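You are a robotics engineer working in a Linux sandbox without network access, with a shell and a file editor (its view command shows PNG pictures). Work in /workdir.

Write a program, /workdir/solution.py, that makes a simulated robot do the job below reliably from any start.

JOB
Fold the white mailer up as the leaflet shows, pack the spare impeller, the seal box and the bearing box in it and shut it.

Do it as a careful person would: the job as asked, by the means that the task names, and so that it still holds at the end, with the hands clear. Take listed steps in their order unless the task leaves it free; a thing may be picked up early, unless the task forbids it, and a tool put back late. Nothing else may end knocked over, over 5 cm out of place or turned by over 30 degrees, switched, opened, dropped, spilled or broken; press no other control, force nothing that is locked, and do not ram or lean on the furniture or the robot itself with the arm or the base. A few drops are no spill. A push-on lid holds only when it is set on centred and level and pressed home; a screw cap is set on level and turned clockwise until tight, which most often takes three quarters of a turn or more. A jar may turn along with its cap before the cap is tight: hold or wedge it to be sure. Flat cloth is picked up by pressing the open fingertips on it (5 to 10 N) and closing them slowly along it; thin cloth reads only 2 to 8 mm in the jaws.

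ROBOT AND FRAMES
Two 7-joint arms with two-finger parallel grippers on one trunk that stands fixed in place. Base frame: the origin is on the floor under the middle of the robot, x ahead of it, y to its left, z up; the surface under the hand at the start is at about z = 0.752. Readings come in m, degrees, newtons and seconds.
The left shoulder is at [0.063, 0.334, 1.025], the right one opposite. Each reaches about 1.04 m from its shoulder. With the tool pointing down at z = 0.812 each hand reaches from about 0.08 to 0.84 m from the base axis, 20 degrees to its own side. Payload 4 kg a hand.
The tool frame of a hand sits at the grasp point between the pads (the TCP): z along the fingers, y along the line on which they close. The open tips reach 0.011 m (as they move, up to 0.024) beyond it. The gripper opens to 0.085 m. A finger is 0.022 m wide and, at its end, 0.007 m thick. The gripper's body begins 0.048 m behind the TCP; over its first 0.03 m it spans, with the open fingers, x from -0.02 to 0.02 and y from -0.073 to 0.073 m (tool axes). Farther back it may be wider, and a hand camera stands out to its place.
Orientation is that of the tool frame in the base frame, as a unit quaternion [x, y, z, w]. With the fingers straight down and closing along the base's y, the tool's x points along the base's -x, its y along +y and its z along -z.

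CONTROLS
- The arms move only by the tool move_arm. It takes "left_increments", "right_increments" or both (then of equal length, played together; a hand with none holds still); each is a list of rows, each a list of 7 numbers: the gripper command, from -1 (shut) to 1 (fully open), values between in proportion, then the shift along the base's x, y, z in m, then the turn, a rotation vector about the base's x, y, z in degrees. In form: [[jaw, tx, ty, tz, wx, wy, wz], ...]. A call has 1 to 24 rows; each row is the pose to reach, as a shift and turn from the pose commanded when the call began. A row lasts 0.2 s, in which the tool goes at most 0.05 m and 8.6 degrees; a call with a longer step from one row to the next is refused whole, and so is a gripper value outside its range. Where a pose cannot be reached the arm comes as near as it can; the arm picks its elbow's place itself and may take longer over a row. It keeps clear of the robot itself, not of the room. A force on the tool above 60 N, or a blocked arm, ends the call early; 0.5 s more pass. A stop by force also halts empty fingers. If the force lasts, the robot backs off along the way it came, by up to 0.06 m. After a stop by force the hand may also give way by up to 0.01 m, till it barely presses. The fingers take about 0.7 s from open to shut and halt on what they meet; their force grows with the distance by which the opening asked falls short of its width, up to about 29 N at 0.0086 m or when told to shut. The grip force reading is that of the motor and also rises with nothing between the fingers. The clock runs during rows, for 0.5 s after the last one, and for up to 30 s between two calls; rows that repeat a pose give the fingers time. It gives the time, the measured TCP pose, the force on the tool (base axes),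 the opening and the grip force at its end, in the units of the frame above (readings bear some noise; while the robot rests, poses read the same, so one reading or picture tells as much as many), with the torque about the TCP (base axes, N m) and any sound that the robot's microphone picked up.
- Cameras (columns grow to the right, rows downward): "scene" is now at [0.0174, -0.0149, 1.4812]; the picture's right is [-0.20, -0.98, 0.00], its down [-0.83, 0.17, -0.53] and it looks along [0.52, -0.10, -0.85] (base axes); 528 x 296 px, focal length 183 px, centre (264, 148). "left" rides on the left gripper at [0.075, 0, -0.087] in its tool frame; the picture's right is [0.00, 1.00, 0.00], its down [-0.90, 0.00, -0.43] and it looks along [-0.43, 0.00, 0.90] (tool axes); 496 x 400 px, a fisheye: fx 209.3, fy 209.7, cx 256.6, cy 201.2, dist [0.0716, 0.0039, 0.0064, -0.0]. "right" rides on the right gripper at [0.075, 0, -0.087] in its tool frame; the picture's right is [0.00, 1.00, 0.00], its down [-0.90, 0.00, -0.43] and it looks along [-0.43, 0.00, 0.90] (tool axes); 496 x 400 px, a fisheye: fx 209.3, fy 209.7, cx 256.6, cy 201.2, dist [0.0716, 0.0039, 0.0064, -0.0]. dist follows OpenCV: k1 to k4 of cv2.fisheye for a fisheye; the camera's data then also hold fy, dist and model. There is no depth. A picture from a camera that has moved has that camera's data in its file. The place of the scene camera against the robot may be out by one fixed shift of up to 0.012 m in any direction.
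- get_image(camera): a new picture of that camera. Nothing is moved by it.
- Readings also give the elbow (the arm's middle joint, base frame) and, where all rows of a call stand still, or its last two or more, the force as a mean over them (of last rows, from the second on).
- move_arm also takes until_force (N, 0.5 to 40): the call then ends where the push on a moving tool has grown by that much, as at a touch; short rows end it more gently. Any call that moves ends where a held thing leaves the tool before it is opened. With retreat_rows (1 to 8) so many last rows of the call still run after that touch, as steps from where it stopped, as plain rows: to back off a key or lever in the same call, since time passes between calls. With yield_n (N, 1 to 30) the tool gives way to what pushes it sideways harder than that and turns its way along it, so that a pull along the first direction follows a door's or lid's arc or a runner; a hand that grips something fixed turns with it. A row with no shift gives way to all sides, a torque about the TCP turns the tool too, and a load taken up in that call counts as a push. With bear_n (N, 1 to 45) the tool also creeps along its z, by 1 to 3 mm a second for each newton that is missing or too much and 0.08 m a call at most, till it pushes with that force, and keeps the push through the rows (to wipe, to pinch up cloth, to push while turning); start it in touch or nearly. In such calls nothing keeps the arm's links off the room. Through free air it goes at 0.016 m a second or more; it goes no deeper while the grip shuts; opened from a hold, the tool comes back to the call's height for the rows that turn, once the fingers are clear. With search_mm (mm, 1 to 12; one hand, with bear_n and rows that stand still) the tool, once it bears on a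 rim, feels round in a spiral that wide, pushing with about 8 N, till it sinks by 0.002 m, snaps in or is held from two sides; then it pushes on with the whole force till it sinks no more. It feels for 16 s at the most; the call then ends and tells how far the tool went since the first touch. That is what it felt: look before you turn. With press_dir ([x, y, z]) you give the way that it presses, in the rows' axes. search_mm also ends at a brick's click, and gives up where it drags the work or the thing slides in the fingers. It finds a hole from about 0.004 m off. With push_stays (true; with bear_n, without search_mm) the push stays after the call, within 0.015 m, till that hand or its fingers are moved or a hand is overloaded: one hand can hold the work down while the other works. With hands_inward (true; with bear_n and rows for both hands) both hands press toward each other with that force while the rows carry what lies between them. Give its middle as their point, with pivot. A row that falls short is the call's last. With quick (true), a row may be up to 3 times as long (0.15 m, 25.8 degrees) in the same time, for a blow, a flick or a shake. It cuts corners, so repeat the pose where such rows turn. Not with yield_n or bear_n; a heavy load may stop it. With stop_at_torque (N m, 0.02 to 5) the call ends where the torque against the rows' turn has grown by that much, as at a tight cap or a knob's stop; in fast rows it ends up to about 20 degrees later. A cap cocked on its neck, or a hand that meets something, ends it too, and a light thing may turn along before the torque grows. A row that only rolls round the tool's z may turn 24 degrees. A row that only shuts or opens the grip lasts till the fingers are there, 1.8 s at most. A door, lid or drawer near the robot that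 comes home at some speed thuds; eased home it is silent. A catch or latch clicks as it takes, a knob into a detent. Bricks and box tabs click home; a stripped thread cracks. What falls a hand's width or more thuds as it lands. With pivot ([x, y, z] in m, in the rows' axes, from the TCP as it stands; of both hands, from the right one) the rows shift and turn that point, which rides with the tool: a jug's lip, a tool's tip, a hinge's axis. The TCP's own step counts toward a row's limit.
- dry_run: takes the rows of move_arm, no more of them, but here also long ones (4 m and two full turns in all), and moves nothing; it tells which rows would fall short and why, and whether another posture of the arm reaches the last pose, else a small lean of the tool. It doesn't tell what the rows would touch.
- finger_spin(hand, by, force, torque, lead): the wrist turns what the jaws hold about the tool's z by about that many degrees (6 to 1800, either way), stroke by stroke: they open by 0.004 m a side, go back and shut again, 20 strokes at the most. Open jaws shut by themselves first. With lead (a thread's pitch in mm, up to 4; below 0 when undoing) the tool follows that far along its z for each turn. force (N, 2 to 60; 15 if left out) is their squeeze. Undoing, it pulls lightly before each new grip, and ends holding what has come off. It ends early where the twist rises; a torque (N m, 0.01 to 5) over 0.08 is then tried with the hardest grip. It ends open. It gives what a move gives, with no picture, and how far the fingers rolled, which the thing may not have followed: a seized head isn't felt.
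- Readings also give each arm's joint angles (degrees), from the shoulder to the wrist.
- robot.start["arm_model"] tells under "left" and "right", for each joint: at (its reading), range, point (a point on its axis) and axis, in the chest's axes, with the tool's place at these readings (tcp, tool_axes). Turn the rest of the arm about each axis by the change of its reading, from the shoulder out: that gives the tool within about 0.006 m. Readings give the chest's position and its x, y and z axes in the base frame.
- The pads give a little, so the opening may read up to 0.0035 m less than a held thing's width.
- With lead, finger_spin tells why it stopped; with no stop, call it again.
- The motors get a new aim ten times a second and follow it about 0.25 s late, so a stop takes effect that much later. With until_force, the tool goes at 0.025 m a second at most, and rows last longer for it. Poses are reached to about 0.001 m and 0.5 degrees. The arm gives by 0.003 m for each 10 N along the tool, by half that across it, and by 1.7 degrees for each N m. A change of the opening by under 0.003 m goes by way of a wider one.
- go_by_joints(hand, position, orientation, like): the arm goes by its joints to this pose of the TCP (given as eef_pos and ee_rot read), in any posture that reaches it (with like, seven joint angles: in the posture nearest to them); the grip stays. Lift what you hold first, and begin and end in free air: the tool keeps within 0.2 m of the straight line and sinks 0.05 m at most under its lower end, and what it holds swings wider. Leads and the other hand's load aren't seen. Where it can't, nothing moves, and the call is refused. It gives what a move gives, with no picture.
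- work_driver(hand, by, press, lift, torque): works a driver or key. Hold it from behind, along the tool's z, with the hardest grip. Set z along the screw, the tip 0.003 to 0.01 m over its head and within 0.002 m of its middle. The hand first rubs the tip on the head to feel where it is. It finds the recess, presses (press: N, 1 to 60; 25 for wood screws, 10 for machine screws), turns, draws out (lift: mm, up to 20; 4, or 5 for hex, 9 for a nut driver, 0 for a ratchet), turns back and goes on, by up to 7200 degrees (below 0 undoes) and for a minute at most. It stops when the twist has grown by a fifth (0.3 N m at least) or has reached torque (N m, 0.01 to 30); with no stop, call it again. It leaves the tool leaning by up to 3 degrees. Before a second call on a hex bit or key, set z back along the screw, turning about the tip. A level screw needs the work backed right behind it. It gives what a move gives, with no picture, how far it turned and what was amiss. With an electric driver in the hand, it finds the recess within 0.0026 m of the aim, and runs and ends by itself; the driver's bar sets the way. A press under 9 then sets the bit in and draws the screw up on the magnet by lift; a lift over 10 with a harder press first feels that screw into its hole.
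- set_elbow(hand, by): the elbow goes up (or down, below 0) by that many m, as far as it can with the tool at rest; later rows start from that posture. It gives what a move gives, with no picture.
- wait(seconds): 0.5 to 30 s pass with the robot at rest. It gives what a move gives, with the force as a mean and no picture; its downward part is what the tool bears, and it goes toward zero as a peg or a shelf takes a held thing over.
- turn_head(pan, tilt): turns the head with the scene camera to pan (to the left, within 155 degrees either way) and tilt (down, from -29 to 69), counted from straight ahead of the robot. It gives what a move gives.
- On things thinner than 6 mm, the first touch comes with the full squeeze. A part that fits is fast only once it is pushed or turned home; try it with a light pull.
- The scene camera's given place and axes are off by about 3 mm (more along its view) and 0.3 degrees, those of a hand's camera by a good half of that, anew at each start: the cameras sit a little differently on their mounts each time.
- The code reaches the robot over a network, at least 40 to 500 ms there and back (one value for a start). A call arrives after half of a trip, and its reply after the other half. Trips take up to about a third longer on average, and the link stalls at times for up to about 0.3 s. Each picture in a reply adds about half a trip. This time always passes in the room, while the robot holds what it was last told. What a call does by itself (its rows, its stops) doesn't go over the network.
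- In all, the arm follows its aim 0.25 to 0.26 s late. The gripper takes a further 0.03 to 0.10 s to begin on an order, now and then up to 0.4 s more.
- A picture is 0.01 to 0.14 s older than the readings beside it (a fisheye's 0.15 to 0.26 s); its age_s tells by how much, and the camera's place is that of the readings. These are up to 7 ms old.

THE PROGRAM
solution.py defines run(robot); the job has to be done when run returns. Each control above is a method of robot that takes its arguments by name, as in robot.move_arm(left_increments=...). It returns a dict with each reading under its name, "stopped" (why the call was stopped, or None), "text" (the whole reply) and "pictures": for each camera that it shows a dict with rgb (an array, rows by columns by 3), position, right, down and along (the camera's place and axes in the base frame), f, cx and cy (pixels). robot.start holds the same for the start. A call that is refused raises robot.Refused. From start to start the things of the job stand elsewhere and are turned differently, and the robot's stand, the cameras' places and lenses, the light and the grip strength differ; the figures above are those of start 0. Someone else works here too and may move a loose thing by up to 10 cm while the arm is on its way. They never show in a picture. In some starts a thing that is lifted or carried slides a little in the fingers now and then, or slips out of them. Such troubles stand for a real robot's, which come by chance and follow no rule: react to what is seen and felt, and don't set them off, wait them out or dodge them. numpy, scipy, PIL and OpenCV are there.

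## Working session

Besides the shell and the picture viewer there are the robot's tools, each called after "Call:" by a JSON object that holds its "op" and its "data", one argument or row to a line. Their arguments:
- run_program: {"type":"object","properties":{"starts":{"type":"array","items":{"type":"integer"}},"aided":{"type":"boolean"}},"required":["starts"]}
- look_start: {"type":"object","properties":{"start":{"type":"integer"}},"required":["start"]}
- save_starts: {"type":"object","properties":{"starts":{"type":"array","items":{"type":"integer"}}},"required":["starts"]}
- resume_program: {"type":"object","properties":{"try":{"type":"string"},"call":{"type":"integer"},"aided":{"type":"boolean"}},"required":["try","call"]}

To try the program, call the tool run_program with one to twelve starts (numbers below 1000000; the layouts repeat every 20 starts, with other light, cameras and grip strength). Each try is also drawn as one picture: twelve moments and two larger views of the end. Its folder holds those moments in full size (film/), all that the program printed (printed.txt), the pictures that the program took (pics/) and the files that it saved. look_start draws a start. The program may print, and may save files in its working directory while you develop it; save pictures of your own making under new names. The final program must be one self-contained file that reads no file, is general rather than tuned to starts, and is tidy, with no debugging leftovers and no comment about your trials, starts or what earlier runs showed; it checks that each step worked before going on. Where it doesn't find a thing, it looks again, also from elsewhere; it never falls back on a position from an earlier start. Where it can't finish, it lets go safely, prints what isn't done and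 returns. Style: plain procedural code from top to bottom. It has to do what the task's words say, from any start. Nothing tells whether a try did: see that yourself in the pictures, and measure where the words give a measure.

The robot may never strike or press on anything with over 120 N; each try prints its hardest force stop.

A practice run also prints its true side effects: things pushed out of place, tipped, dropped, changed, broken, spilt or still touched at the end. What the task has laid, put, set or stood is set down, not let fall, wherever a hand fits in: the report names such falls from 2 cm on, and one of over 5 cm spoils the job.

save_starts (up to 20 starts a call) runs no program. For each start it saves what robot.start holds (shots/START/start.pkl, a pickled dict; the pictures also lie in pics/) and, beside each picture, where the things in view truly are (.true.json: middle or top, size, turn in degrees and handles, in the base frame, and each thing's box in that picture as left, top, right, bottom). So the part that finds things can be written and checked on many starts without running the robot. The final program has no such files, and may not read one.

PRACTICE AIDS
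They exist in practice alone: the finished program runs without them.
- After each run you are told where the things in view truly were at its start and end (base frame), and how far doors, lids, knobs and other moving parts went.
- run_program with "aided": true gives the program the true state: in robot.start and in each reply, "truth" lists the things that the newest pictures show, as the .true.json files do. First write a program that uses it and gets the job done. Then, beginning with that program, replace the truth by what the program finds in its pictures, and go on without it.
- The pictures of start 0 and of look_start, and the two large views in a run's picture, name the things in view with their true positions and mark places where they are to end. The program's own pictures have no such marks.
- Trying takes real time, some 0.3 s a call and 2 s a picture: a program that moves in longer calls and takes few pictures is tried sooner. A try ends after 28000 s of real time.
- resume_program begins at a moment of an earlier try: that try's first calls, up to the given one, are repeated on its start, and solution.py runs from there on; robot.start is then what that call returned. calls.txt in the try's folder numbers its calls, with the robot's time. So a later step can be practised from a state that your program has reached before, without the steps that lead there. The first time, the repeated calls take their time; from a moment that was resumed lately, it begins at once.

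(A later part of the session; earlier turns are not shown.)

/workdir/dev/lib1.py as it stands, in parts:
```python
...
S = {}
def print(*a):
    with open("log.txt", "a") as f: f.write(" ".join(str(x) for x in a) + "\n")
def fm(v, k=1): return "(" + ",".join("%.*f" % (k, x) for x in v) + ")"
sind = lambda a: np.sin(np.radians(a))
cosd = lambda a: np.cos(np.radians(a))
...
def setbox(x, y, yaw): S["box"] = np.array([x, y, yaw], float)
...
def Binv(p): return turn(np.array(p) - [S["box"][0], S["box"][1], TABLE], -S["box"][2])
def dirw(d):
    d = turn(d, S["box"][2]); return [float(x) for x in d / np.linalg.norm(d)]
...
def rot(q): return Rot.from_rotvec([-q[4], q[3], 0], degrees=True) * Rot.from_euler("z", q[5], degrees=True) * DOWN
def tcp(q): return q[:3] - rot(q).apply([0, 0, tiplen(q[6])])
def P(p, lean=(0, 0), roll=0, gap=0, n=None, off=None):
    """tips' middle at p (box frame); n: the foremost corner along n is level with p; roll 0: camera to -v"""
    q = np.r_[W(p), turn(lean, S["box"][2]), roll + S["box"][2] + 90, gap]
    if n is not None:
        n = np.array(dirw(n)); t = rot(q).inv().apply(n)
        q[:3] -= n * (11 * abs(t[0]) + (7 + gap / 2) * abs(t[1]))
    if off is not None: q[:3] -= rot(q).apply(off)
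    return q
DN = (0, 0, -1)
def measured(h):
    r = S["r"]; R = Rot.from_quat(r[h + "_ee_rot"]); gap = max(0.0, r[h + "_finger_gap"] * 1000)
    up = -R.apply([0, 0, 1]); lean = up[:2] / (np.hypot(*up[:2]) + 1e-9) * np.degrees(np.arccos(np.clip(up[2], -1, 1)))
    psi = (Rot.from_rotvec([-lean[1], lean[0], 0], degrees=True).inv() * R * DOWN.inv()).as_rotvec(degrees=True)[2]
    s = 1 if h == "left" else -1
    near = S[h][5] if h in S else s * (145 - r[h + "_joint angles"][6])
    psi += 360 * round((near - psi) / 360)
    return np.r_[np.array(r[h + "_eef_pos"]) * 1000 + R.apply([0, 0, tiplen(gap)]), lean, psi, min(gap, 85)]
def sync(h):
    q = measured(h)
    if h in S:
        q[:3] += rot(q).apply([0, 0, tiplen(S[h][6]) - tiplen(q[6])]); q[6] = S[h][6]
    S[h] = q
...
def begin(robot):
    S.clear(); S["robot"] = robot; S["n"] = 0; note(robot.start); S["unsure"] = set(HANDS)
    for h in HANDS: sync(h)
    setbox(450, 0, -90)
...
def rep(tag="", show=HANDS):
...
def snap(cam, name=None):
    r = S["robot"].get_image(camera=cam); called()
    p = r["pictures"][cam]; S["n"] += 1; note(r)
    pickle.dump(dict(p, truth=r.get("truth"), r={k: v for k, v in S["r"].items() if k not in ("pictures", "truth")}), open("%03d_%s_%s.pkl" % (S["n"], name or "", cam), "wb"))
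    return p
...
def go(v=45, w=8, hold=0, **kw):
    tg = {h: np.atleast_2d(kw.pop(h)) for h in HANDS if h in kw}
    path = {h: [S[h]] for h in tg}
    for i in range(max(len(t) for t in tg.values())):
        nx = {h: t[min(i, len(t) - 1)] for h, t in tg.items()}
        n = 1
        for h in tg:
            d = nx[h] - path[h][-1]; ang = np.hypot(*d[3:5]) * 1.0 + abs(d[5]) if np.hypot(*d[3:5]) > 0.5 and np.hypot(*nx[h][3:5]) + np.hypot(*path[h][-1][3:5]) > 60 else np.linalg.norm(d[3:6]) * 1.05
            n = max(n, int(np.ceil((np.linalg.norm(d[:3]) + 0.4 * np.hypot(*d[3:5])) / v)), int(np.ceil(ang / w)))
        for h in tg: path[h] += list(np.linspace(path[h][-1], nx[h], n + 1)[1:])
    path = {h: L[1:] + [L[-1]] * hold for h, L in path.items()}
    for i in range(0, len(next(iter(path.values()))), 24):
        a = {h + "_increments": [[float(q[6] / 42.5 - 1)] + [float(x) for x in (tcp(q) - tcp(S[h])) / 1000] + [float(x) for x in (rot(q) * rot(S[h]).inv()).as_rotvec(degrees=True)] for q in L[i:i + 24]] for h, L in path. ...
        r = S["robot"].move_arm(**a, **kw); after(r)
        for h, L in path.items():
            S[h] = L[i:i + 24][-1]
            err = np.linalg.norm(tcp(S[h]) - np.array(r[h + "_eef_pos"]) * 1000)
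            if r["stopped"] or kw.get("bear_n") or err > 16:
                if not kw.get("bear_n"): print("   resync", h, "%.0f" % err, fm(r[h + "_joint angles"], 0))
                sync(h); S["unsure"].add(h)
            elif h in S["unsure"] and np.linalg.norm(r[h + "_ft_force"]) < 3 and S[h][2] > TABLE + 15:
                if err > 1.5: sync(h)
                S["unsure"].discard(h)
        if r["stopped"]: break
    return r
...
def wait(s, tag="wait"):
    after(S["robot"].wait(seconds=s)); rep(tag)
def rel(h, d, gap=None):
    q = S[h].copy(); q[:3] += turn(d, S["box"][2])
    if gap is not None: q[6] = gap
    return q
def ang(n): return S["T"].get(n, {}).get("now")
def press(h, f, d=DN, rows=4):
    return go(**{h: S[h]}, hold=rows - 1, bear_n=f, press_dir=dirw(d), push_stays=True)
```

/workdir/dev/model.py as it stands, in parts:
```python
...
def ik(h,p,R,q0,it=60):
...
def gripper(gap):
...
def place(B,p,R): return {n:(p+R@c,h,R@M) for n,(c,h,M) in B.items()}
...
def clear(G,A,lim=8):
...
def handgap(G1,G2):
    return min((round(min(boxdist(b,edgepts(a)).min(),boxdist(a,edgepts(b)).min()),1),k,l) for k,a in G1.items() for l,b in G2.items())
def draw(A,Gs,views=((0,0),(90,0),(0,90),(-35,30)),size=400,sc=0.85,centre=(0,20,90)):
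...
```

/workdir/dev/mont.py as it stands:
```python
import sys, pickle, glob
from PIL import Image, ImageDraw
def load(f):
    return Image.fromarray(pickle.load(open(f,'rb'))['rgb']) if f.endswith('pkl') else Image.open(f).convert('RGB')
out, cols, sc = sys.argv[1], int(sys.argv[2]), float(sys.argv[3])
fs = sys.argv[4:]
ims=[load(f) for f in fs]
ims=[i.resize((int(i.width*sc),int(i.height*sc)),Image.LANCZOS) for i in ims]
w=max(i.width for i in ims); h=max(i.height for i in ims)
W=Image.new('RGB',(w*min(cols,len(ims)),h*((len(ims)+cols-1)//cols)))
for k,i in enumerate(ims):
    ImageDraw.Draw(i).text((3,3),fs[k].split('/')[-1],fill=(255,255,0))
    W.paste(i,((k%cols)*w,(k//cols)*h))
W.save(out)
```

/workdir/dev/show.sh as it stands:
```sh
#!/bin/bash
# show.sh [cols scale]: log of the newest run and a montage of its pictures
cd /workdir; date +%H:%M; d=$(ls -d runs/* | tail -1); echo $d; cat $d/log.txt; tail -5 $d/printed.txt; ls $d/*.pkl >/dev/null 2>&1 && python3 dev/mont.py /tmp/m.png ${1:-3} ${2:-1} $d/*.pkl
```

```bash
cd /workdir/dev; cat > chk.py <<'E'
import builtins
exec(open('/workdir/dev/lib1.py').read()); print=builtins.print
from model import gripper, place, clear, handgap, draw, ik, fk, frames
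setbox(450,0,-90)
def G(q): return place(gripper(q[6]), Binv(tcp(q)), (Rot.from_euler('z',-S['box'][2],degrees=True)*rot(q)).as_matrix())
def chk(tag,A,*qs,lim=8):
    gs=[G(q) for q in qs]
    print(tag,*[{k:(float(v[0]),v[1]) for k,v in clear(g,A,lim).items()} for g in gs], [str(x) for x in handgap(*gs)] if len(gs)==2 else '')
def pic(L,**k):
    cv2.imwrite('/tmp/m.png',np.vstack([draw(A,[G(q) for q in qs],**k) for A,*qs in L]))
def jq(h,q):
    s=1 if h=='left' else -1
    r,e,_=ik(h,tcp(q)/1000,rot(q).as_matrix(),[-10,30,-50,88,22,76,np.clip(145-s*q[5],-170,170)],200); return fm(r,0)+('' if e<1e-3 else ' FAIL')
E
cat > t.py <<'E'
from chk import *
H=P([150,-20,2.7],(45,0),n=DN)
def at(th,r,b,U=30):
    n=np.array([0,-sind(th),cosd(th)])
    return P(np.array([U,51.4+r*cosd(th),1.35+r*sind(th)])-1.35*n,(0,b),n=n)
L=[]
for th,r,b in((80,225,0),(100,225,0),(110,190,10),(115,150,20),(120,110,20),(125,65,20),(135,62,15),(143,62,10),(148,62,10)):
    A=dict(fw=89,lfe=-17,rfe=-17,bw=th,lid=-12*(th>145))
    chk((th,r),A,at(th,r,b),H); print('   ',jq('left',at(th,r,b)))
    if th in(110,148): L.append((A,at(th,r,b),H))
print(jq('right',H)); pic(L)
E
python3 t.py
```

```text
(80, 225) {'tf': (-3.6, 'pad+')} {'row': (0.4, 'pad-'), 'table': (2.5, 'pad-')} ['196.0', 'pad-', 'out+']
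    (22,50,-41,47,30,91,129)
(100, 225) {'tf': (0.2, 'pad-')} {'row': (0.4, 'pad-'), 'table': (2.5, 'pad-')} ['173.7', 'pad-', 'out+']
    (20,41,-43,65,27,83,121)
(110, 190) {'tf': (-0.1, 'pad-')} {'row': (0.4, 'pad-'), 'table': (2.5, 'pad-')} ['148.6', 'pad-', 'out+']
    (19,47,-44,65,22,85,122)
(115, 150) {'lid': (0.1, 'pad-')} {'row': (0.4, 'pad-'), 'table': (2.5, 'pad-')} ['130.6', 'fin-', 'out+']
    (19,56,-43,58,19,90,127)
(120, 110) {'lid': (0.3, 'pad-')} {'row': (0.4, 'pad-'), 'table': (2.5, 'pad-')} ['109.3', 'out-', 'out+']
    (18,59,-43,59,20,86,127)
(125, 65) {'bw': (-0.1, 'pad-'), 'lid': (-0.1, 'pad-')} {'row': (0.4, 'pad-'), 'table': (2.5, 'pad-')} ['94.0', 'out-', 'out+']
    (19,63,-41,57,22,84,129)
(135, 62) {'bw': (-0.1, 'pad+'), 'lid': (1.8, 'pad+')} {'row': (0.4, 'pad-'), 'table': (2.5, 'pad-')} ['85.2', 'out-', 'out+']
    (18,59,-41,66,24,75,125)
(143, 62) {'bw': (-0.2, 'pad-'), 'lid': (1.6, 'pad-')} {'row': (0.4, 'pad-'), 'table': (2.5, 'pad-')} ['80.0', 'out-', 'out+']
    (19,56,-40,74,27,68,121)
(148, 62) {'bw': (-0.3, 'pad+'), 'lid': (1.2, 'pad+')} {'row': (0.4, 'pad-'), 'table': (2.5, 'pad-')} ['78.4', 'out-', 'out+']
    (19,56,-40,75,27,67,121)
(-45,67,-56,119,18,19,173)
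```

```bash
cd /workdir; cat > dev/e7.py <<'E'
def run(robot):
    begin(robot); setbox(454,0,-91); U=30; H=(45,0); N=3.5
    go(right=[P([150,-20,60],H,n=DN),P([150,-20,4],H,n=DN)], left=[P([U,301,150],n=(0,-1,0)),P([U,301,6],n=(0,-1,0))])
    press("right",25); rep("press")
    go(left=P([U,298,-1],n=(0,-1,0)), v=5); rep("down")
    go(left=S["left"],hold=3,bear_n=N,press_dir=dirw([0,-1,0])); rep("bear")
    for t0,t1 in((0,6),(6,15),(15,30),(30,45)):
        go(left=[rel("left",[0,243*(cosd(t)-cosd(t0)),243*(sind(t)-sind(t0))]) for t in np.linspace(t0,t1,7)[1:]], bear_n=N, press_dir=dirw([0,-1,0])); rep("lift")
    snap("scene")
    def at(th,r,b=0):
        n=np.array([0,-sind(th),cosd(th)])
        return P(np.array([U,51.4+r*cosd(th),1.35+r*sind(th)])-1.35*n,(0,b),n=n)
    q=Binv(S["left"][:3]); print(q)
    go(left=[P([U,51.4+242*cosd(t),242*sind(t)-d],n=(0,-1,0)) for t,d in((50,6),(60,12),(70,15),(80,18),(90,20))]); rep("90")
    go(left=[at(103,222),at(115,190,10)]); rep("115")
    go(left=[at(119,150,20),at(122,110,20),at(126,65,20)]); rep("126"); snap("scene")
    go(left=at(135,62,15),v=6); rep("135")
    for t in (143,148,152):
        go(left=at(t,62,10),v=4); rep(str(t))
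    snap("scene"); snap("right")
    wait(15)
    go(left=[at(135,62,15),at(125,65,20),at(115,100,20),at(105,170,20),at(95,225,10),at(75,235,10)]); rep("rel"); wait(3)
    go(left=[rel("left",[0,0,60]),P([-200,100,300])],right=[rel("right",[20,0,40]),P([230,-50,200])]); snap("scene"); rep("end")
E
cat dev/lib1.py dev/e7.py > solution.py
```

```text
(no output)
```

Call:
{"op": "resume_program", "data": {
  "try": "013_start14",
  "call": 26,
  "aided": true
}}

```text
start 14: the program crashed; ended at 59 s after 4 calls; force stops 0; side effects: none; picture: runs/014_start14/film.png
truly, at the start (base frame, m): white mailer middle [0.436, -0.028, 0.753], turned -81.0 degrees; spare impeller middle [0.352, 0.368, 0.76], turned 37.0 degrees; white mailer inside top [0.44, -0.027, 0.755], turned -81.0 degrees; seal box middle [0.596, -0.29, 0.76], turned -121.0 degrees; bearing box middle [0.35, -0.283, 0.76], turned 121.0 degrees; white mailer right inner wall middle [0.469, -0.237, 0.753], turned to 0.0 degrees (shut 90.0, open 0.0); white mailer right wall top middle [0.463, -0.197, 0.753], turned to 0.0 degrees (shut 90.0, open 0.0); white mailer right outer wall middle [0.457, -0.157, 0.753], turned to -0.0 degrees (shut 90.0, open 0.0); white mailer right back ear middle [0.54, -0.125, 0.753], turned to 0.0 degrees (shut 90.0, open 0.0); white mailer left wall top middle [0.409, 0.142, 0.753], turned to 0.0 degrees (shut 90.0, open 0.0); white mailer left inner wall middle [0.403, 0.181, 0.753], turned to 0.0 degrees (shut 90.0, open 0.0); white mailer left outer wall middle [0.416, 0.102, 0.753], turned to -0.0 degrees (shut 90.0, open 0.0); white mailer right front ear middle [0.367, -0.153, 0.753], turned to -0.0 degrees (shut 90.0, open 0.0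); white mailer left back ear middle [0.505, 0.097, 0.753], turned to 0.0 degrees (shut 90.0, open 0.0); white mailer right lid wing middle [0.626, -0.109, 0.753], turned to 0.0 degrees (shut 90.0, open 0.0); white mailer left front ear middle [0.332, 0.07, 0.753], turned to -0.0 degrees (shut 90.0, open 0.0)
truly, at the end (base frame, m): white mailer middle [0.454, 0.0, 0.754], turned -91.0 degrees; spare impeller middle [0.352, 0.368, 0.76], turned 37.0 degrees; white mailer inside top [0.458, 0.0, 0.755], turned -91.0 degrees; seal box middle [0.596, -0.29, 0.76], turned -121.0 degrees; bearing box middle [0.35, -0.283, 0.76], turned 121.0 degrees; white mailer right wall top middle [0.451, -0.172, 0.754], turned to 0.0 degrees (shut 90.0, open 0.0); white mailer right outer wall middle [0.452, -0.131, 0.754], turned to 0.4 degrees (shut 90.0, open 0.0); white mailer right front ear middle [0.393, -0.111, 0.789], turned to -15.5 degrees (shut 90.0, open 0.0); white mailer right inner wall middle [0.45, -0.212, 0.754], turned to 0.0 degrees (shut 90.0, open 0.0); white mailer right back ear middle [0.539, -0.115, 0.754], turned to 0.1 degrees (shut 90.0, open 0.0); white mailer tuck flap middle [0.714, -0.005, 0.754], turned to -0.0 degrees (shut 90.0, open 0.0); white mailer front wall middle [0.401, 0.001, 0.791], turned to 88.4 degrees (shut 90.0, open 0.0); leaflet middle [0.861, 0.022, 0.885], turned -88.0 degrees; white mailer lid middle [0.63, -0.004, 0.754], turned to -0.0 degrees (shut 90.0, open 0.0); white mailer left lid wing middle [0.631, 0.106, 0.754], turned to 0.1 degrees (shut 90.0, open 0.0); white mailer back wall middle [0.543, -0.002, 0.754], turned to 0.0 degrees (shut 90.0, open 0.0)
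truly, parts that move: white mailer right inner wall turns from 90 (shut) to 0 (open) degrees: 0 at the start, 0 to 0 on the way, 0 at the end; white mailer right wall top turns from 90 (shut) to 0 (open) degrees: 0 at the start, 0 to 0 on the way, 0 at the end; white mailer right outer wall turns from 90 (shut) to 0 (open) degrees: -0 at the start, -0 to 0.8 on the way, 0.4 at the end; white mailer right back ear turns from 90 (shut) to 0 (open) degrees: 0 at the start, 0 to 0.1 on the way, 0.1 at the end; white mailer left wall top turns from 90 (shut) to 0 (open) degrees: 0 at the start, 0 to 0 on the way, 0 at the end; white mailer left inner wall turns from 90 (shut) to 0 (open) degrees: 0 at the start, 0 to 0 on the way, 0 at the end; white mailer left outer wall turns from 90 (shut) to 0 (open) degrees: -0 at the start, -0 to 0.7 on the way, 0.3 at the end; white mailer right front ear turns from 90 (shut) to 0 (open) degrees: -0 at the start, -31.6 to -0 on the way, -15.5 at the end
Traceback (most recent call last):
  File "solution.py", line 121, in run
    go(left=P([U,298,-1],n=(0,-1,0)), v=5); rep("down")
    ~~^^^^^^^^^^^^^^^^^^^^^^^^^^^^^^^^^^^^
  File "solution.py", line 92, in go
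    r = S["robot"].move_arm(**a, **kw); after(r)
Refused: row 1 steps farther than a row can; nothing moved
```

```bash
cd /workdir; dev/show.sh 3 1
```

```text
17:15
runs/014_start14
   resync left 182 (26,72,-30,1,30,106,154)
   resync right 74 (-42,51,-63,118,20,28,156)
press   L(-25,235,162)F(-0,-1,0) R(150,-15,56)F(-0,0,-0) | (-0,0,2) y-91 t0 fw=88 rfe=-16 #2
   resync left 99 (26,74,-28,2,28,104,154)
    return self._answer()
           ~~~~~~~~~~~~^^
Refused: row 1 steps farther than a row can; nothing moved
```

```bash
cd /workdir; python3 - <<'E'
s=open('dev/lib1.py').read()
s=s.replace('''fm(r[h + "_joint angles"], 0))
                sync(h); S["unsure"].add(h)''','''fm(r[h + "_joint angles"], 0))
                if err > 25: raise SystemExit
                sync(h); S["unsure"].add(h)''')
s=s.replace("raise SystemExit","raise Short")
s=s.replace("S = {}\n","S = {}\nclass Short(Exception): pass\ndef run(robot):\n    try: main(robot)\n    except Short: rep('SHORT'); snap('scene')\n",1)
open('dev/lib1.py','w').write(s)
E
cat > dev/e7.py <<'E'
def main(robot):
    begin(robot); setbox(454,0,-91); H=(20,0); N=6
    e=np.array([-118,206.7,0]); d=np.array([.33,-.944,0])
    go(right=[P([-20,-22,130],H,n=DN),P([-20,-22,4],H,n=DN)], left=[P(e-6*d+[0,0,150],roll=19,n=d),P(e-6*d+[0,0,6],roll=19,n=d)])
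    press("right",25); rep("press")
    go(left=P(e-3*d+[0,0,-1],roll=19,n=d), v=5); rep("down")
    go(left=S["left"],hold=3,bear_n=N,press_dir=dirw(d)); rep("bear")
    def lift(t): return P([-118,51.4+155.3*cosd(t),155.3*sind(t)],(-t*0.25,0),roll=np.degrees(np.arctan(.35*cosd(t))),off=(11,0,0))
    for t0,t1 in((0,12),(12,30),(30,55)):
        go(left=[S["left"]+lift(t)-lift(t0) for t in np.linspace(t0,t1,8)[1:]], bear_n=N, press_dir=dirw(d)); rep("lift")
    snap("scene")
    def at(th,U,r,lean):
        n=np.array([0,-sind(th),cosd(th)])
        return P(np.array([U,51.4+r*cosd(th),1.35+r*sind(th)])-1.35*n,lean,n=n)
    go(left=[lift(t)-[0,0,k,0,0,0,0] for t,k in((62,4),(70,8),(80,12),(88,15))]); rep("88")
    H=(45,0)
    go(right=[rel("right",[0,0,30]),P([0,-22,110],(30,0),n=DN),P([150,-20,100],H,n=DN),P([150,-20,4],H,n=DN)]); rep("moved")
    press("right",25); rep("press")
    go(left=[at(100,-115,138,(-22,0)),at(112,-112,135,(-22,10)),at(124,-108,132,(-20,20))]); rep("124")
    go(left=[at(125,-65,115,(-10,20)),at(127,-30,65,(0,20))]); rep("127"); snap("scene")
    go(left=at(135,-30,62,(0,15)),v=6); rep("135")
    for t in (143,148,152):
        go(left=at(t,-30,62,(0,10)),v=4); rep(str(t))
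    snap("scene"); snap("right")
    wait(15)
    go(left=[at(135,-30,62,(0,15)),at(127,-30,65,(0,20)),at(125,-65,115,(-10,20)),at(122,-108,132,(-20,20)),at(105,-115,138,(-22,5)),at(80,-115,138,(-22,0))]); rep("rel"); wait(3)
    go(left=[rel("left",[-70,10,20]),P([-250,50,200])],right=[rel("right",[20,0,40]),P([230,-50,200])]); snap("scene"); rep("end")
E
cat dev/lib1.py dev/e7.py > solution.py
```

```text
(no output)
```

Call:
{"op": "resume_program", "data": {
  "try": "013_start14",
  "call": 26,
  "aided": true
}}

```text
start 14: the program ran to its end; ended at 106 s after 25 calls; force stops 1, the hardest at 60 N; side effects: none; picture: runs/015_start14/film.png
truly, at the start (base frame, m): white mailer middle [0.436, -0.028, 0.753], turned -81.0 degrees; spare impeller middle [0.352, 0.368, 0.76], turned 37.0 degrees; white mailer inside top [0.44, -0.027, 0.755], turned -81.0 degrees; seal box middle [0.596, -0.29, 0.76], turned -121.0 degrees; bearing box middle [0.35, -0.283, 0.76], turned 121.0 degrees; white mailer right inner wall middle [0.469, -0.237, 0.753], turned to 0.0 degrees (shut 90.0, open 0.0); white mailer right wall top middle [0.463, -0.197, 0.753], turned to 0.0 degrees (shut 90.0, open 0.0); white mailer right outer wall middle [0.457, -0.157, 0.753], turned to -0.0 degrees (shut 90.0, open 0.0); white mailer right back ear middle [0.54, -0.125, 0.753], turned to 0.0 degrees (shut 90.0, open 0.0); white mailer left wall top middle [0.409, 0.142, 0.753], turned to 0.0 degrees (shut 90.0, open 0.0); white mailer left inner wall middle [0.403, 0.181, 0.753], turned to 0.0 degrees (shut 90.0, open 0.0); white mailer left outer wall middle [0.416, 0.102, 0.753], turned to -0.0 degrees (shut 90.0, open 0.0); white mailer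 right front ear middle [0.367, -0.153, 0.753], turned to -0.0 degrees (shut 90.0, open 0.0); white mailer left back ear middle [0.505, 0.097, 0.753], turned to 0.0 degrees (shut 90.0, open 0.0); white mailer right lid wing middle [0.626, -0.109, 0.753], turned to 0.0 degrees (shut 90.0, open 0.0); white mailer left front ear middle [0.332, 0.07, 0.753], turned to -0.0 degrees (shut 90.0, open 0.0)
truly, at the end (base frame, m): white mailer middle [0.454, 0.0, 0.754], turned -91.0 degrees; spare impeller middle [0.352, 0.368, 0.76], turned 37.0 degrees; white mailer inside top [0.458, 0.0, 0.755], turned -91.0 degrees; seal box middle [0.596, -0.29, 0.76], turned -121.0 degrees; bearing box middle [0.35, -0.283, 0.76], turned 121.0 degrees; white mailer right front ear middle [0.394, -0.111, 0.789], turned to -15.4 degrees (shut 90.0, open 0.0); white mailer right inner wall middle [0.451, -0.211, 0.754], turned to -0.1 degrees (shut 90.0, open 0.0); white mailer right wall top middle [0.451, -0.172, 0.754], turned to 1.2 degrees (shut 90.0, open 0.0); white mailer left inner wall middle [0.458, 0.212, 0.754], turned to -0.0 degrees (shut 90.0, open 0.0); white mailer right outer wall middle [0.452, -0.131, 0.754], turned to -0.0 degrees (shut 90.0, open 0.0); white mailer left wall top middle [0.457, 0.172, 0.754], turned to -0.0 degrees (shut 90.0, open 0.0); white mailer left front ear middle [0.397, 0.113, 0.789], turned to -15.4 degrees (shut 90.0, open 0.0); white mailer left outer wall middle [0.456, 0.131, 0.754], turned to 0.2 degrees (shut 90.0, open 0.0); white mailer left back ear middle [0.544, 0.112, 0.754], turned to 0.1 degrees (shut 90.0, open 0.0); white mailer right back ear middle [0.54, -0.114, 0.754], turned to 0.1 degrees (shut 90.0, open 0.0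); white mailer front wall middle [0.402, 0.001, 0.791], turned to 88.3 degrees (shut 90.0, open 0.0)
truly, parts that move: white mailer right inner wall turns from 90 (shut) to 0 (open) degrees: 0 at the start, -0.1 to 0 on the way, -0.1 at the end; white mailer right wall top turns from 90 (shut) to 0 (open) degrees: 0 at the start, 0 to 1.4 on the way, 1.2 at the end; white mailer right outer wall turns from 90 (shut) to 0 (open) degrees: -0 at the start, -0.1 to 0.4 on the way, -0 at the end; white mailer right back ear turns from 90 (shut) to 0 (open) degrees: 0 at the start, 0 to 0.1 on the way, 0.1 at the end; white mailer left wall top turns from 90 (shut) to 0 (open) degrees: 0 at the start, 0 to 0 on the way, -0 at the end; white mailer left inner wall turns from 90 (shut) to 0 (open) degrees: 0 at the start, 0 to 0 on the way, -0 at the end; white mailer left outer wall turns from 90 (shut) to 0 (open) degrees: -0 at the start, -0 to 0.3 on the way, 0.2 at the end; white mailer right front ear turns from 90 (shut) to 0 (open) degrees: -0 at the start, -15.5 to -0 on the way, -15.4 at the end
```

```bash
cd /workdir; dev/show.sh 3 1
```

```text
17:17
runs/015_start14
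press   L(-124,222,7)F(-0,-0,-2) R(-21,-22,3)F(5,-6,25) | (-0,0,1) y-91 t0 fw=88 lfe=-16 rfe=-16 #2
down    L(-123,219,-0)F(0,1,1) R(-21,-22,3)F(6,-6,26) | (-0,0,1) y-91 t0 fw=88 lfe=-16 rfe=-16 #3
bear    L(-123,217,0)F(-1,7,-0) R(-21,-22,3)F(6,-5,25) | (-0,0,1) y-91 t0 fw=88 lfe=-16 rfe=-16 #4
lift    L(-123,213,32)F(-2,4,-1) R(-21,-22,3)F(6,-5,26) | (-0,0,1) y-91 t0 bw=8 fw=88 lfe=-16 llw=6 lid=6 rfe=-16 #5
lift    L(-119,186,77)F(0,-1,-0) R(-21,-22,3)F(6,-5,25) | (-0,0,1) y-91 t0 fw=88 lfe=-16 llw=1 lid=-1 rfe=-16 #6
lift    L(-112,124,127)F(-1,1,-0) R(-21,-22,3)F(6,-5,25) | (-0,0,1) y-91 t0 fw=88 lfe=-16 llw=1 rfe=-16 #7
88      L(-119,68,140)F(-0,0,-0) R(-21,-22,3)F(7,-4,25) | (-0,0,1) y-91 t0 fw=88 lfe=-16 llw=1 rfe=-16 #9
   STOP stopped in row 10 (right hand): the force on the tool passed its limit at 60 N (the readings are from after the stop); the commanded pose is now the measured one
   resync right 3 (-48,72,-62,119,37,22,154)
moved   L(-119,68,140)F(1,0,-1) R(150,-20,6)F(1,-0,0) | (-0,0,1) y-91 t0 fw=88 lfe=-16 rfe=-16 rwt=1 #10
press   L(-119,68,140)F(1,0,0) R(150,-20,6)F(4,-4,25) | (-0,0,2) y-91 t0 fw=88 lfe=-16 rfe=-16 rwt=1 #11
124     L(-109,-14,116)F(0,-1,-0) R(150,-20,6)F(3,-4,24) | (-0,0,2) y-91 t0 fw=88 lfe=-16 rfe=-16 rwt=1 #12
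127     L(-30,18,57)F(-1,-0,-1) R(150,-20,6)F(3,-3,26) | (-0,0,2) y-91 t0 fw=88 lfe=-16 rfe=-16 rwt=1 #13
135     L(-30,12,50)F(-0,1,1) R(150,-20,6)F(3,-2,25) | (-0,0,2) y-91 t0 fw=88 lfe=-16 rfe=-16 rwt=1 #15
143     L(-30,6,43)F(0,-0,-0) R(150,-20,6)F(3,-3,25) | (-0,0,2) y-91 t0 fw=88 lfe=-16 rfe=-16 rwt=1 #16
148     L(-31,2,39)F(1,-0,-0) R(150,-20,6)F(3,-3,25) | (-0,0,2) y-91 t0 fw=88 lfe=-16 rfe=-16 rwt=1 #17
152     L(-31,-1,34)F(-0,1,0) R(150,-20,6)F(3,-3,26) | (-0,0,2) y-91 t0 fw=88 lfe=-16 rfe=-16 rwt=1 #18
wait    L(-31,-1,34)F(-1,-0,-1) R(150,-20,6)F(2,-2,24) | (-0,0,2) y-91 t0 fw=88 lfe=-15 rfe=-15 rwt=1 #21
rel     L(-116,89,134)F(1,-1,-0) R(150,-20,6)F(1,-2,25) | (-0,0,2) y-91 t0 fw=88 lfe=-15 llw=1 rfe=-15 rwt=1 #22
wait    L(-116,88,135)F(0,1,0) R(150,-20,6)F(2,-4,25) | (-0,0,2) y-91 t0 fw=88 lfe=-15 llw=1 rfe=-15 rwt=1 #23
end     L(-251,51,200)F(-0,0,-0) R(231,-51,190)F(1,-0,0) | (-0,0,2) y-91 t0 fw=88 lfe=-15 rfe=-15 rwt=1 #25
```

```bash
cd /workdir; python3 - <<'E'
s=open('dev/lib1.py').read()
s+='''
def land(p, *a, **k):
    """eased descent onto p"""
    return [P(np.array(p, float) + [0, 0, dz], *a, **k) for dz in (45, 22, 9, 3, 0)]
'''
open('dev/lib1.py','w').write(s)
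s=open('dev/e7.py').read()
s=s.replace("N=6","N=8")
s=s.replace("P([-20,-22,4],H,n=DN)]","*land([-20,-22,5],H,n=DN)]").replace("P(e-6*d+[0,0,6],roll=19,n=d)]","*land(e-6*d+[0,0,6],roll=19,n=d)]")
s=s.replace("P([150,-20,4],H,n=DN)]","*land([150,-20,5],H,n=DN)]")
s=s.replace("((0,12),(12,30),(30,55))","((0,55),)").replace("np.linspace(t0,t1,8)","np.linspace(t0,t1,23)")
s=s.replace('''    snap("scene")
    def at''','''    snap("scene")
    if (ang("back wall") or 50)<20: return
    def at''')
open('dev/e7.py','w').write(s)
E
cat dev/lib1.py dev/e7.py > solution.py
```

```text
(no output)
```

Call:
{"op": "resume_program", "data": {
  "try": "013_start14",
  "call": 26,
  "aided": true
}}

```text
start 14: the program ran to its end; ended at 65 s after 6 calls; force stops 0; side effects: kit mailer is still touched; picture: runs/016_start14/film.png
truly, at the start (base frame, m): white mailer middle [0.436, -0.028, 0.753], turned -81.0 degrees; spare impeller middle [0.352, 0.368, 0.76], turned 37.0 degrees; white mailer inside top [0.44, -0.027, 0.755], turned -81.0 degrees; seal box middle [0.596, -0.29, 0.76], turned -121.0 degrees; bearing box middle [0.35, -0.283, 0.76], turned 121.0 degrees; white mailer right inner wall middle [0.469, -0.237, 0.753], turned to 0.0 degrees (shut 90.0, open 0.0); white mailer right wall top middle [0.463, -0.197, 0.753], turned to 0.0 degrees (shut 90.0, open 0.0); white mailer right outer wall middle [0.457, -0.157, 0.753], turned to -0.0 degrees (shut 90.0, open 0.0); white mailer right back ear middle [0.54, -0.125, 0.753], turned to 0.0 degrees (shut 90.0, open 0.0); white mailer left wall top middle [0.409, 0.142, 0.753], turned to 0.0 degrees (shut 90.0, open 0.0); white mailer left inner wall middle [0.403, 0.181,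 0.753], turned to 0.0 degrees (shut 90.0, open 0.0); white mailer left outer wall middle [0.416, 0.102, 0.753], turned to -0.0 degrees (shut 90.0, open 0.0); white mailer right front ear middle [0.367, -0.153, 0.753], turned to -0.0 degrees (shut 90.0, open 0.0); white mailer left back ear middle [0.505, 0.097, 0.753], turned to 0.0 degrees (shut 90.0, open 0.0); white mailer right lid wing middle [0.626, -0.109, 0.753], turned to 0.0 degrees (shut 90.0, open 0.0); white mailer left front ear middle [0.332, 0.07, 0.753], turned to -0.0 degrees (shut 90.0, open 0.0)
truly, at the end (base frame, m): white mailer middle [0.454, 0.0, 0.753], turned -91.0 degrees; spare impeller middle [0.352, 0.368, 0.76], turned 37.0 degrees; white mailer inside top [0.458, 0.0, 0.755], turned -91.0 degrees; seal box middle [0.596, -0.29, 0.76], turned -121.0 degrees; bearing box middle [0.35, -0.283, 0.76], turned 121.0 degrees; white mailer front wall middle [0.401, 0.001, 0.791], turned to 88.4 degrees (shut 90.0, open 0.0); white mailer left front ear middle [0.397, 0.113, 0.789], turned to -15.5 degrees (shut 90.0, open 0.0); white mailer back wall middle [0.543, -0.002, 0.753], turned to -0.0 degrees (shut 90.0, open 0.0); white mailer left outer wall middle [0.456, 0.131, 0.754], turned to 0.3 degrees (shut 90.0, open 0.0); white mailer right front ear middle [0.393, -0.111, 0.789], turned to -15.5 degrees (shut 90.0, open 0.0); white mailer right outer wall middle [0.452, -0.131, 0.754], turned to 0.3 degrees (shut 90.0, open 0.0); white mailer left back ear middle [0.543, 0.111, 0.754], turned to 0.1 degrees (shut 90.0, open 0.0); white mailer left lid wing middle [0.631, 0.106, 0.754], turned to 0.3 degrees (shut 90.0, open 0.0); white mailer left wall top middle [0.457, 0.172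, 0.754], turned to 0.0 degrees (shut 90.0, open 0.0); white mailer right back ear middle [0.54, -0.114, 0.754], turned to 0.1 degrees (shut 90.0, open 0.0); white mailer right wall top middle [0.451, -0.172, 0.754], turned to 0.0 degrees (shut 90.0, open 0.0)
truly, parts that move: white mailer right inner wall turns from 90 (shut) to 0 (open) degrees: 0 at the start, 0 to 0 on the way, 0 at the end; white mailer right wall top turns from 90 (shut) to 0 (open) degrees: 0 at the start, 0 to 0 on the way, 0 at the end; white mailer right outer wall turns from 90 (shut) to 0 (open) degrees: -0 at the start, -0 to 0.4 on the way, 0.3 at the end; white mailer right back ear turns from 90 (shut) to 0 (open) degrees: 0 at the start, 0 to 0.1 on the way, 0.1 at the end; white mailer left wall top turns from 90 (shut) to 0 (open) degrees: 0 at the start, 0 to 0 on the way, 0 at the end; white mailer left inner wall turns from 90 (shut) to 0 (open) degrees: 0 at the start, 0 to 0 on the way, 0 at the end; white mailer left outer wall turns from 90 (shut) to 0 (open) degrees: -0 at the start, -0 to 0.3 on the way, 0.3 at the end; white mailer right front ear turns from 90 (shut) to 0 (open) degrees: -0 at the start, -15.5 to -0 on the way, -15.5 at the end
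```

```bash
cd /workdir; dev/show.sh 3 1
```

```text
17:19
runs/016_start14
press   L(-124,222,7)F(-0,-1,0) R(-21,-22,3)F(6,-5,24) | (-0,0,1) y-91 t0 fw=88 lfe=-16 rfe=-16 #2
down    L(-123,218,-0)F(-1,0,0) R(-21,-22,3)F(6,-6,25) | (-0,0,1) y-91 t0 fw=88 lfe=-16 rfe=-16 #3
bear    L(-123,217,2)F(-1,8,0) R(-21,-22,3)F(6,-4,25) | (-0,0,1) y-91 t0 fw=88 lfe=-16 rfe=-16 #4
SHORT   L(-108,115,127)F(0,-0,1) R(-21,-22,3)F(7,-5,24) | (-0,0,1) y-91 t0 fw=88 lfe=-16 rfe=-16 #5
```

```bash
cd /workdir; python3 - <<'E'
s=open('dev/e7.py').read()
s=s.replace("N=8","N=10").replace("e-3*d+[0,0,-1]","e-3*d+[0,0,-3]").replace("((0,55),)","((0,45),)").replace("((62,4)","((54,3),(62,6)")
open('dev/e7.py','w').write(s)
E
cat dev/lib1.py dev/e7.py > solution.py
```

```text
(no output)
```

Call:
{"op": "resume_program", "data": {
  "try": "013_start14",
  "call": 26,
  "aided": true
}}

```text
start 14: the program ran to its end; ended at 65 s after 6 calls; force stops 0; side effects: kit mailer is still touched; picture: runs/017_start14/film.png
truly, at the start (base frame, m): white mailer middle [0.436, -0.028, 0.753], turned -81.0 degrees; spare impeller middle [0.352, 0.368, 0.76], turned 37.0 degrees; white mailer inside top [0.44, -0.027, 0.755], turned -81.0 degrees; seal box middle [0.596, -0.29, 0.76], turned -121.0 degrees; bearing box middle [0.35, -0.283, 0.76], turned 121.0 degrees; white mailer right inner wall middle [0.469, -0.237, 0.753], turned to 0.0 degrees (shut 90.0, open 0.0); white mailer right wall top middle [0.463, -0.197, 0.753], turned to 0.0 degrees (shut 90.0, open 0.0); white mailer right outer wall middle [0.457, -0.157, 0.753], turned to -0.0 degrees (shut 90.0, open 0.0); white mailer right back ear middle [0.54, -0.125, 0.753], turned to 0.0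 degrees (shut 90.0, open 0.0); white mailer left wall top middle [0.409, 0.142, 0.753], turned to 0.0 degrees (shut 90.0, open 0.0); white mailer left inner wall middle [0.403, 0.181, 0.753], turned to 0.0 degrees (shut 90.0, open 0.0); white mailer left outer wall middle [0.416, 0.102, 0.753], turned to -0.0 degrees (shut 90.0, open 0.0); white mailer right front ear middle [0.367, -0.153, 0.753], turned to -0.0 degrees (shut 90.0, open 0.0); white mailer left back ear middle [0.505, 0.097, 0.753], turned to 0.0 degrees (shut 90.0, open 0.0); white mailer right lid wing middle [0.626, -0.109, 0.753], turned to 0.0 degrees (shut 90.0, open 0.0); white mailer left front ear middle [0.332, 0.07, 0.753], turned to -0.0 degrees (shut 90.0, open 0.0)
truly, at the end (base frame, m): white mailer middle [0.454, 0.0, 0.753], turned -91.0 degrees; spare impeller middle [0.352, 0.368, 0.76], turned 37.0 degrees; white mailer inside top [0.458, 0.0, 0.755], turned -91.0 degrees; seal box middle [0.596, -0.29, 0.76], turned -121.0 degrees; bearing box middle [0.35, -0.283, 0.76], turned 121.0 degrees; white mailer front wall middle [0.401, 0.001, 0.791], turned to 88.4 degrees (shut 90.0, open 0.0); white mailer left front ear middle [0.397, 0.113, 0.789], turned to -15.5 degrees (shut 90.0, open 0.0); white mailer back wall middle [0.543, -0.002, 0.758], turned to 6.4 degrees (shut 90.0, open 0.0); white mailer left lid wing middle [0.63, 0.106, 0.769], turned to 2.4 degrees (shut 90.0, open 0.0); white mailer left outer wall middle [0.456, 0.131, 0.754], turned to 0.3 degrees (shut 90.0, open 0.0); white mailer right front ear middle [0.393, -0.111, 0.789], turned to -15.5 degrees (shut 90.0, open 0.0); white mailer right outer wall middle [0.452, -0.131, 0.754], turned to 0.3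 degrees (shut 90.0, open 0.0); white mailer left back ear middle [0.543, 0.111, 0.758], turned to 0.1 degrees (shut 90.0, open 0.0); white mailer left wall top middle [0.457, 0.172, 0.754], turned to 0.0 degrees (shut 90.0, open 0.0); white mailer right back ear middle [0.539, -0.114, 0.758], turned to 0.1 degrees (shut 90.0, open 0.0); white mailer lid middle [0.63, -0.003, 0.768], turned to 0.1 degrees (shut 90.0, open 0.0)
truly, parts that move: white mailer right inner wall turns from 90 (shut) to 0 (open) degrees: 0 at the start, 0 to 0 on the way, 0 at the end; white mailer right wall top turns from 90 (shut) to 0 (open) degrees: 0 at the start, 0 to 0 on the way, 0 at the end; white mailer right outer wall turns from 90 (shut) to 0 (open) degrees: -0 at the start, -0 to 0.4 on the way, 0.3 at the end; white mailer right back ear turns from 90 (shut) to 0 (open) degrees: 0 at the start, 0 to 0.1 on the way, 0.1 at the end; white mailer left wall top turns from 90 (shut) to 0 (open) degrees: 0 at the start, 0 to 0 on the way, 0 at the end; white mailer left inner wall turns from 90 (shut) to 0 (open) degrees: 0 at the start, 0 to 0 on the way, 0 at the end; white mailer left outer wall turns from 90 (shut) to 0 (open) degrees: -0 at the start, -0 to 0.3 on the way, 0.3 at the end; white mailer right front ear turns from 90 (shut) to 0 (open) degrees: -0 at the start, -15.5 to -0 on the way, -15.5 at the end
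```

```bash
cd /workdir; dev/show.sh 3 1
```

```text
17:20
runs/017_start14
press   L(-124,222,7)F(-0,-1,0) R(-21,-21,3)F(6,-5,24) | (-0,0,1) y-91 t0 fw=88 lfe=-16 rfe=-16 #2
down    L(-124,220,-0)F(0,2,3) R(-21,-22,3)F(6,-5,25) | (-0,0,1) y-91 t0 fw=88 lfe=-16 rfe=-16 #3
bear    L(-123,217,0)F(-1,8,2) R(-21,-22,3)F(6,-4,25) | (-0,0,1) y-91 t0 fw=88 lfe=-16 rfe=-16 #4
lift    L(-119,165,106)F(0,-0,1) R(-21,-21,3)F(7,-5,24) | (-0,0,1) y-91 t0 bw=6 fw=88 lfe=-16 llw=2 rfe=-16 #5
```

```bash
cd /workdir; cat > dev/e8.py <<'E'
def main(robot):
    begin(robot); setbox(454,0,-91); H=(20,0)
    e=np.array([-118,206.7,0]); d=np.array([.33,-.944,0])
    go(right=[P([-20,-22,130],H,n=DN),*land([-20,-22,5],H,n=DN)], left=[P(e-6*d+[0,0,150],roll=19,n=d),*land(e-6*d+[0,0,6],roll=19,n=d)])
    press("right",25); rep("press")
    def lift(t): return P([-118,51.4+155.3*cosd(t),155.3*sind(t)],roll=19,off=(11,0,0))
    for N,T,n,hold in((10,5,3,0),(10,10,4,0),(10,10,4,18),(6,10,4,0),(6,10,4,18),(10,22,6,0),):
        go(left=P(e-3*d+[0,0,-3],roll=19,n=d), v=5)
        go(left=S["left"],hold=3,bear_n=N,press_dir=dirw(d)); rep("bear",["left"])
        go(left=[S["left"]+lift(t)-lift(0) for t in np.linspace(0,T,n+1)[1:]], hold=hold, bear_n=N, press_dir=dirw(d)); rep("lift%d"%T,["left"])
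        b,l,w=[ang(k) or 0 for k in("back wall","lid","left lid wing")]
        print("   ",N,b,l,w,"edge z %.1f"%(74.4*sind(b)+81*sind(b+l)+36.5*sind(w)),"tip %.1f"%Binv(measured("left")[:3])[2])
        go(left=[rel("left",-15*d),P(e-12*d+[0,0,8],roll=19,n=d),P(e-6*d+[0,0,6],roll=19,n=d)],v=15)
    rep("end")
E
cat dev/lib1.py dev/e8.py > solution.py; sed -i 's/if err > 25: raise Short/if err > 25 and not kw.get("bear_n"): raise Short/' solution.py dev/lib1.py
```

```text
(no output)
```

Call:
{"op": "resume_program", "data": {
  "try": "013_start14",
  "call": 26,
  "aided": true
}}

```text
start 14: the program ran to its end; ended at 98 s after 26 calls; force stops 0; side effects: kit mailer is still touched; picture: runs/018_start14/film.png
truly, at the start (base frame, m): white mailer middle [0.436, -0.028, 0.753], turned -81.0 degrees; spare impeller middle [0.352, 0.368, 0.76], turned 37.0 degrees; white mailer inside top [0.44, -0.027, 0.755], turned -81.0 degrees; seal box middle [0.596, -0.29, 0.76], turned -121.0 degrees; bearing box middle [0.35, -0.283, 0.76], turned 121.0 degrees; white mailer right inner wall middle [0.469, -0.237, 0.753], turned to 0.0 degrees (shut 90.0, open 0.0); white mailer right wall top middle [0.463, -0.197, 0.753], turned to 0.0 degrees (shut 90.0, open 0.0); white mailer right outer wall middle [0.457, -0.157, 0.753], turned to -0.0 degrees (shut 90.0, open 0.0); white mailer right back ear middle [0.54, -0.125, 0.753], turned to 0.0 degrees (shut 90.0, open 0.0); white mailer left wall top middle [0.409, 0.142, 0.753], turned to 0.0 degrees (shut 90.0, open 0.0); white mailer left inner wall middle [0.403, 0.181, 0.753], turned to 0.0 degrees (shut 90.0, open 0.0); white mailer left outer wall middle [0.416, 0.102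, 0.753], turned to -0.0 degrees (shut 90.0, open 0.0); white mailer right front ear middle [0.367, -0.153, 0.753], turned to -0.0 degrees (shut 90.0, open 0.0); white mailer left back ear middle [0.505, 0.097, 0.753], turned to 0.0 degrees (shut 90.0, open 0.0); white mailer right lid wing middle [0.626, -0.109, 0.753], turned to 0.0 degrees (shut 90.0, open 0.0); white mailer left front ear middle [0.332, 0.07, 0.753], turned to -0.0 degrees (shut 90.0, open 0.0)
truly, at the end (base frame, m): white mailer middle [0.454, 0.001, 0.753], turned -91.0 degrees; spare impeller middle [0.352, 0.368, 0.76], turned 37.0 degrees; white mailer inside top [0.458, 0.001, 0.755], turned -91.0 degrees; seal box middle [0.596, -0.29, 0.76], turned -121.0 degrees; bearing box middle [0.35, -0.283, 0.76], turned 121.0 degrees; white mailer front wall middle [0.401, 0.001, 0.791], turned to 88.3 degrees (shut 90.0, open 0.0); white mailer left lid wing middle [0.631, 0.108, 0.754], turned to -0.2 degrees (shut 90.0, open 0.0); white mailer left front ear middle [0.397, 0.113, 0.789], turned to -15.4 degrees (shut 90.0, open 0.0); white mailer back wall middle [0.543, -0.001, 0.753], turned to -0.0 degrees (shut 90.0, open 0.0); white mailer left outer wall middle [0.456, 0.132, 0.754], turned to 0.3 degrees (shut 90.0, open 0.0); white mailer lid middle [0.63, -0.002, 0.754], turned to 0.4 degrees (shut 90.0, open 0.0); white mailer tuck flap middle [0.714, -0.003, 0.755], turned to 0.4 degrees (shut 90.0, open 0.0); white mailer right front ear middle [0.394, -0.11, 0.789], turned to -15.4 degrees (shut 90.0, open 0.0); white mailer left back ear middle [0.543, 0.112, 0.754], turned to 0.1 degrees (shut 90.0, open 0.0); white mailer right outer wall middle [0.452, -0.13, 0.754], turned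 to 0.3 degrees (shut 90.0, open 0.0); white mailer left wall top middle [0.456, 0.173, 0.754], turned to 0.0 degrees (shut 90.0, open 0.0)
truly, parts that move: white mailer right inner wall turns from 90 (shut) to 0 (open) degrees: 0 at the start, 0 to 0 on the way, 0 at the end; white mailer right wall top turns from 90 (shut) to 0 (open) degrees: 0 at the start, 0 to 0 on the way, 0 at the end; white mailer right outer wall turns from 90 (shut) to 0 (open) degrees: -0 at the start, -0 to 0.4 on the way, 0.3 at the end; white mailer right back ear turns from 90 (shut) to 0 (open) degrees: 0 at the start, 0 to 0.1 on the way, 0.1 at the end; white mailer left wall top turns from 90 (shut) to 0 (open) degrees: 0 at the start, 0 to 0 on the way, 0 at the end; white mailer left inner wall turns from 90 (shut) to 0 (open) degrees: 0 at the start, 0 to 0 on the way, 0 at the end; white mailer left outer wall turns from 90 (shut) to 0 (open) degrees: -0 at the start, -0 to 0.3 on the way, 0.3 at the end; white mailer right front ear turns from 90 (shut) to 0 (open) degrees: -0 at the start, -15.5 to -0 on the way, -15.4 at the end
```

```bash
cd /workdir; dev/show.sh 3 1
```

```text
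17:23
runs/018_start14
press   L(-125,222,7)F(-0,-1,0) R(-20,-22,3)F(6,-5,24) | (-0,0,1) y-91 t0 fw=88 lfe=-16 rfe=-16 #2
bear    L(-123,217,-0)F(-2,9,3) | (-0,0,1) y-91 t0 fw=88 lfe=-16 rfe=-16 #4
lift5   L(-123,216,13)F(-1,10,-0) | (-0,0,1) y-91 t0 bw=3 fw=88 lfe=-16 llw=2 lid=3 rfe=-16 #5
    10 3.0 2.6 2.0 edge z 13.1 tip 13.2
bear    L(-118,210,3)F(-3,4,8) | (-0,0,1) y-91 t0 fw=88 lfe=-16 rfe=-16 #8
lift10  L(-113,193,22)F(-1,0,-0) | (-0,0,1) y-91 t0 fw=88 lfe=-16 rfe=-16 #9
    10 0 0 0 edge z 0.0 tip 22.4
bear    L(-122,217,-0)F(-1,7,3) | (-0,0,1) y-91 t0 fw=88 lfe=-16 rfe=-16 #12
lift10  L(-123,214,27)F(-2,10,-0) | (-0,0,1) y-91 t0 bw=6 fw=88 lfe=-16 llw=4 lid=6 rfe=-16 #13
    10 5.7 6.2 4.4 edge z 26.9 tip 26.8
bear    L(-121,218,-0)F(-3,6,5) | (-0,0,1) y-91 t0 fw=88 lfe=-16 rfe=-16 #16
lift10  L(-121,216,23)F(-2,7,-0) | (-0,0,1) y-91 t0 bw=6 fw=88 lfe=-16 llw=4 lid=4 rfe=-16 #17
    6 5.5 4.2 3.5 edge z 23.0 tip 22.7
bear    L(-122,217,-0)F(-1,6,2) | (-0,0,1) y-91 t0 fw=88 lfe=-16 rfe=-16 #20
lift10  L(-122,215,24)F(-1,6,-0) | (-0,0,1) y-91 t0 bw=6 fw=88 lfe=-16 llw=4 lid=5 rfe=-16 #21
    6 5.7 4.7 4.1 edge z 24.6 tip 24.2
bear    L(-122,217,-0)F(-2,11,2) | (-1,-0,1) y-91 t0 fw=88 lfe=-15 rfe=-15 #24
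lift22  L(-121,206,55)F(-1,7,1) | (-1,-0,1) y-91 t0 bw=13 fw=88 lfe=-15 llw=10 lid=12 rfe=-15 #25
    10 12.7 11.7 9.6 edge z 55.9 tip 55.1
end     L(-122,217,4)F(-0,1,0) R(-22,-21,3)F(5,-4,25) | (-1,-0,1) y-91 t0 fw=88 lfe=-15 rfe=-15 #26
```

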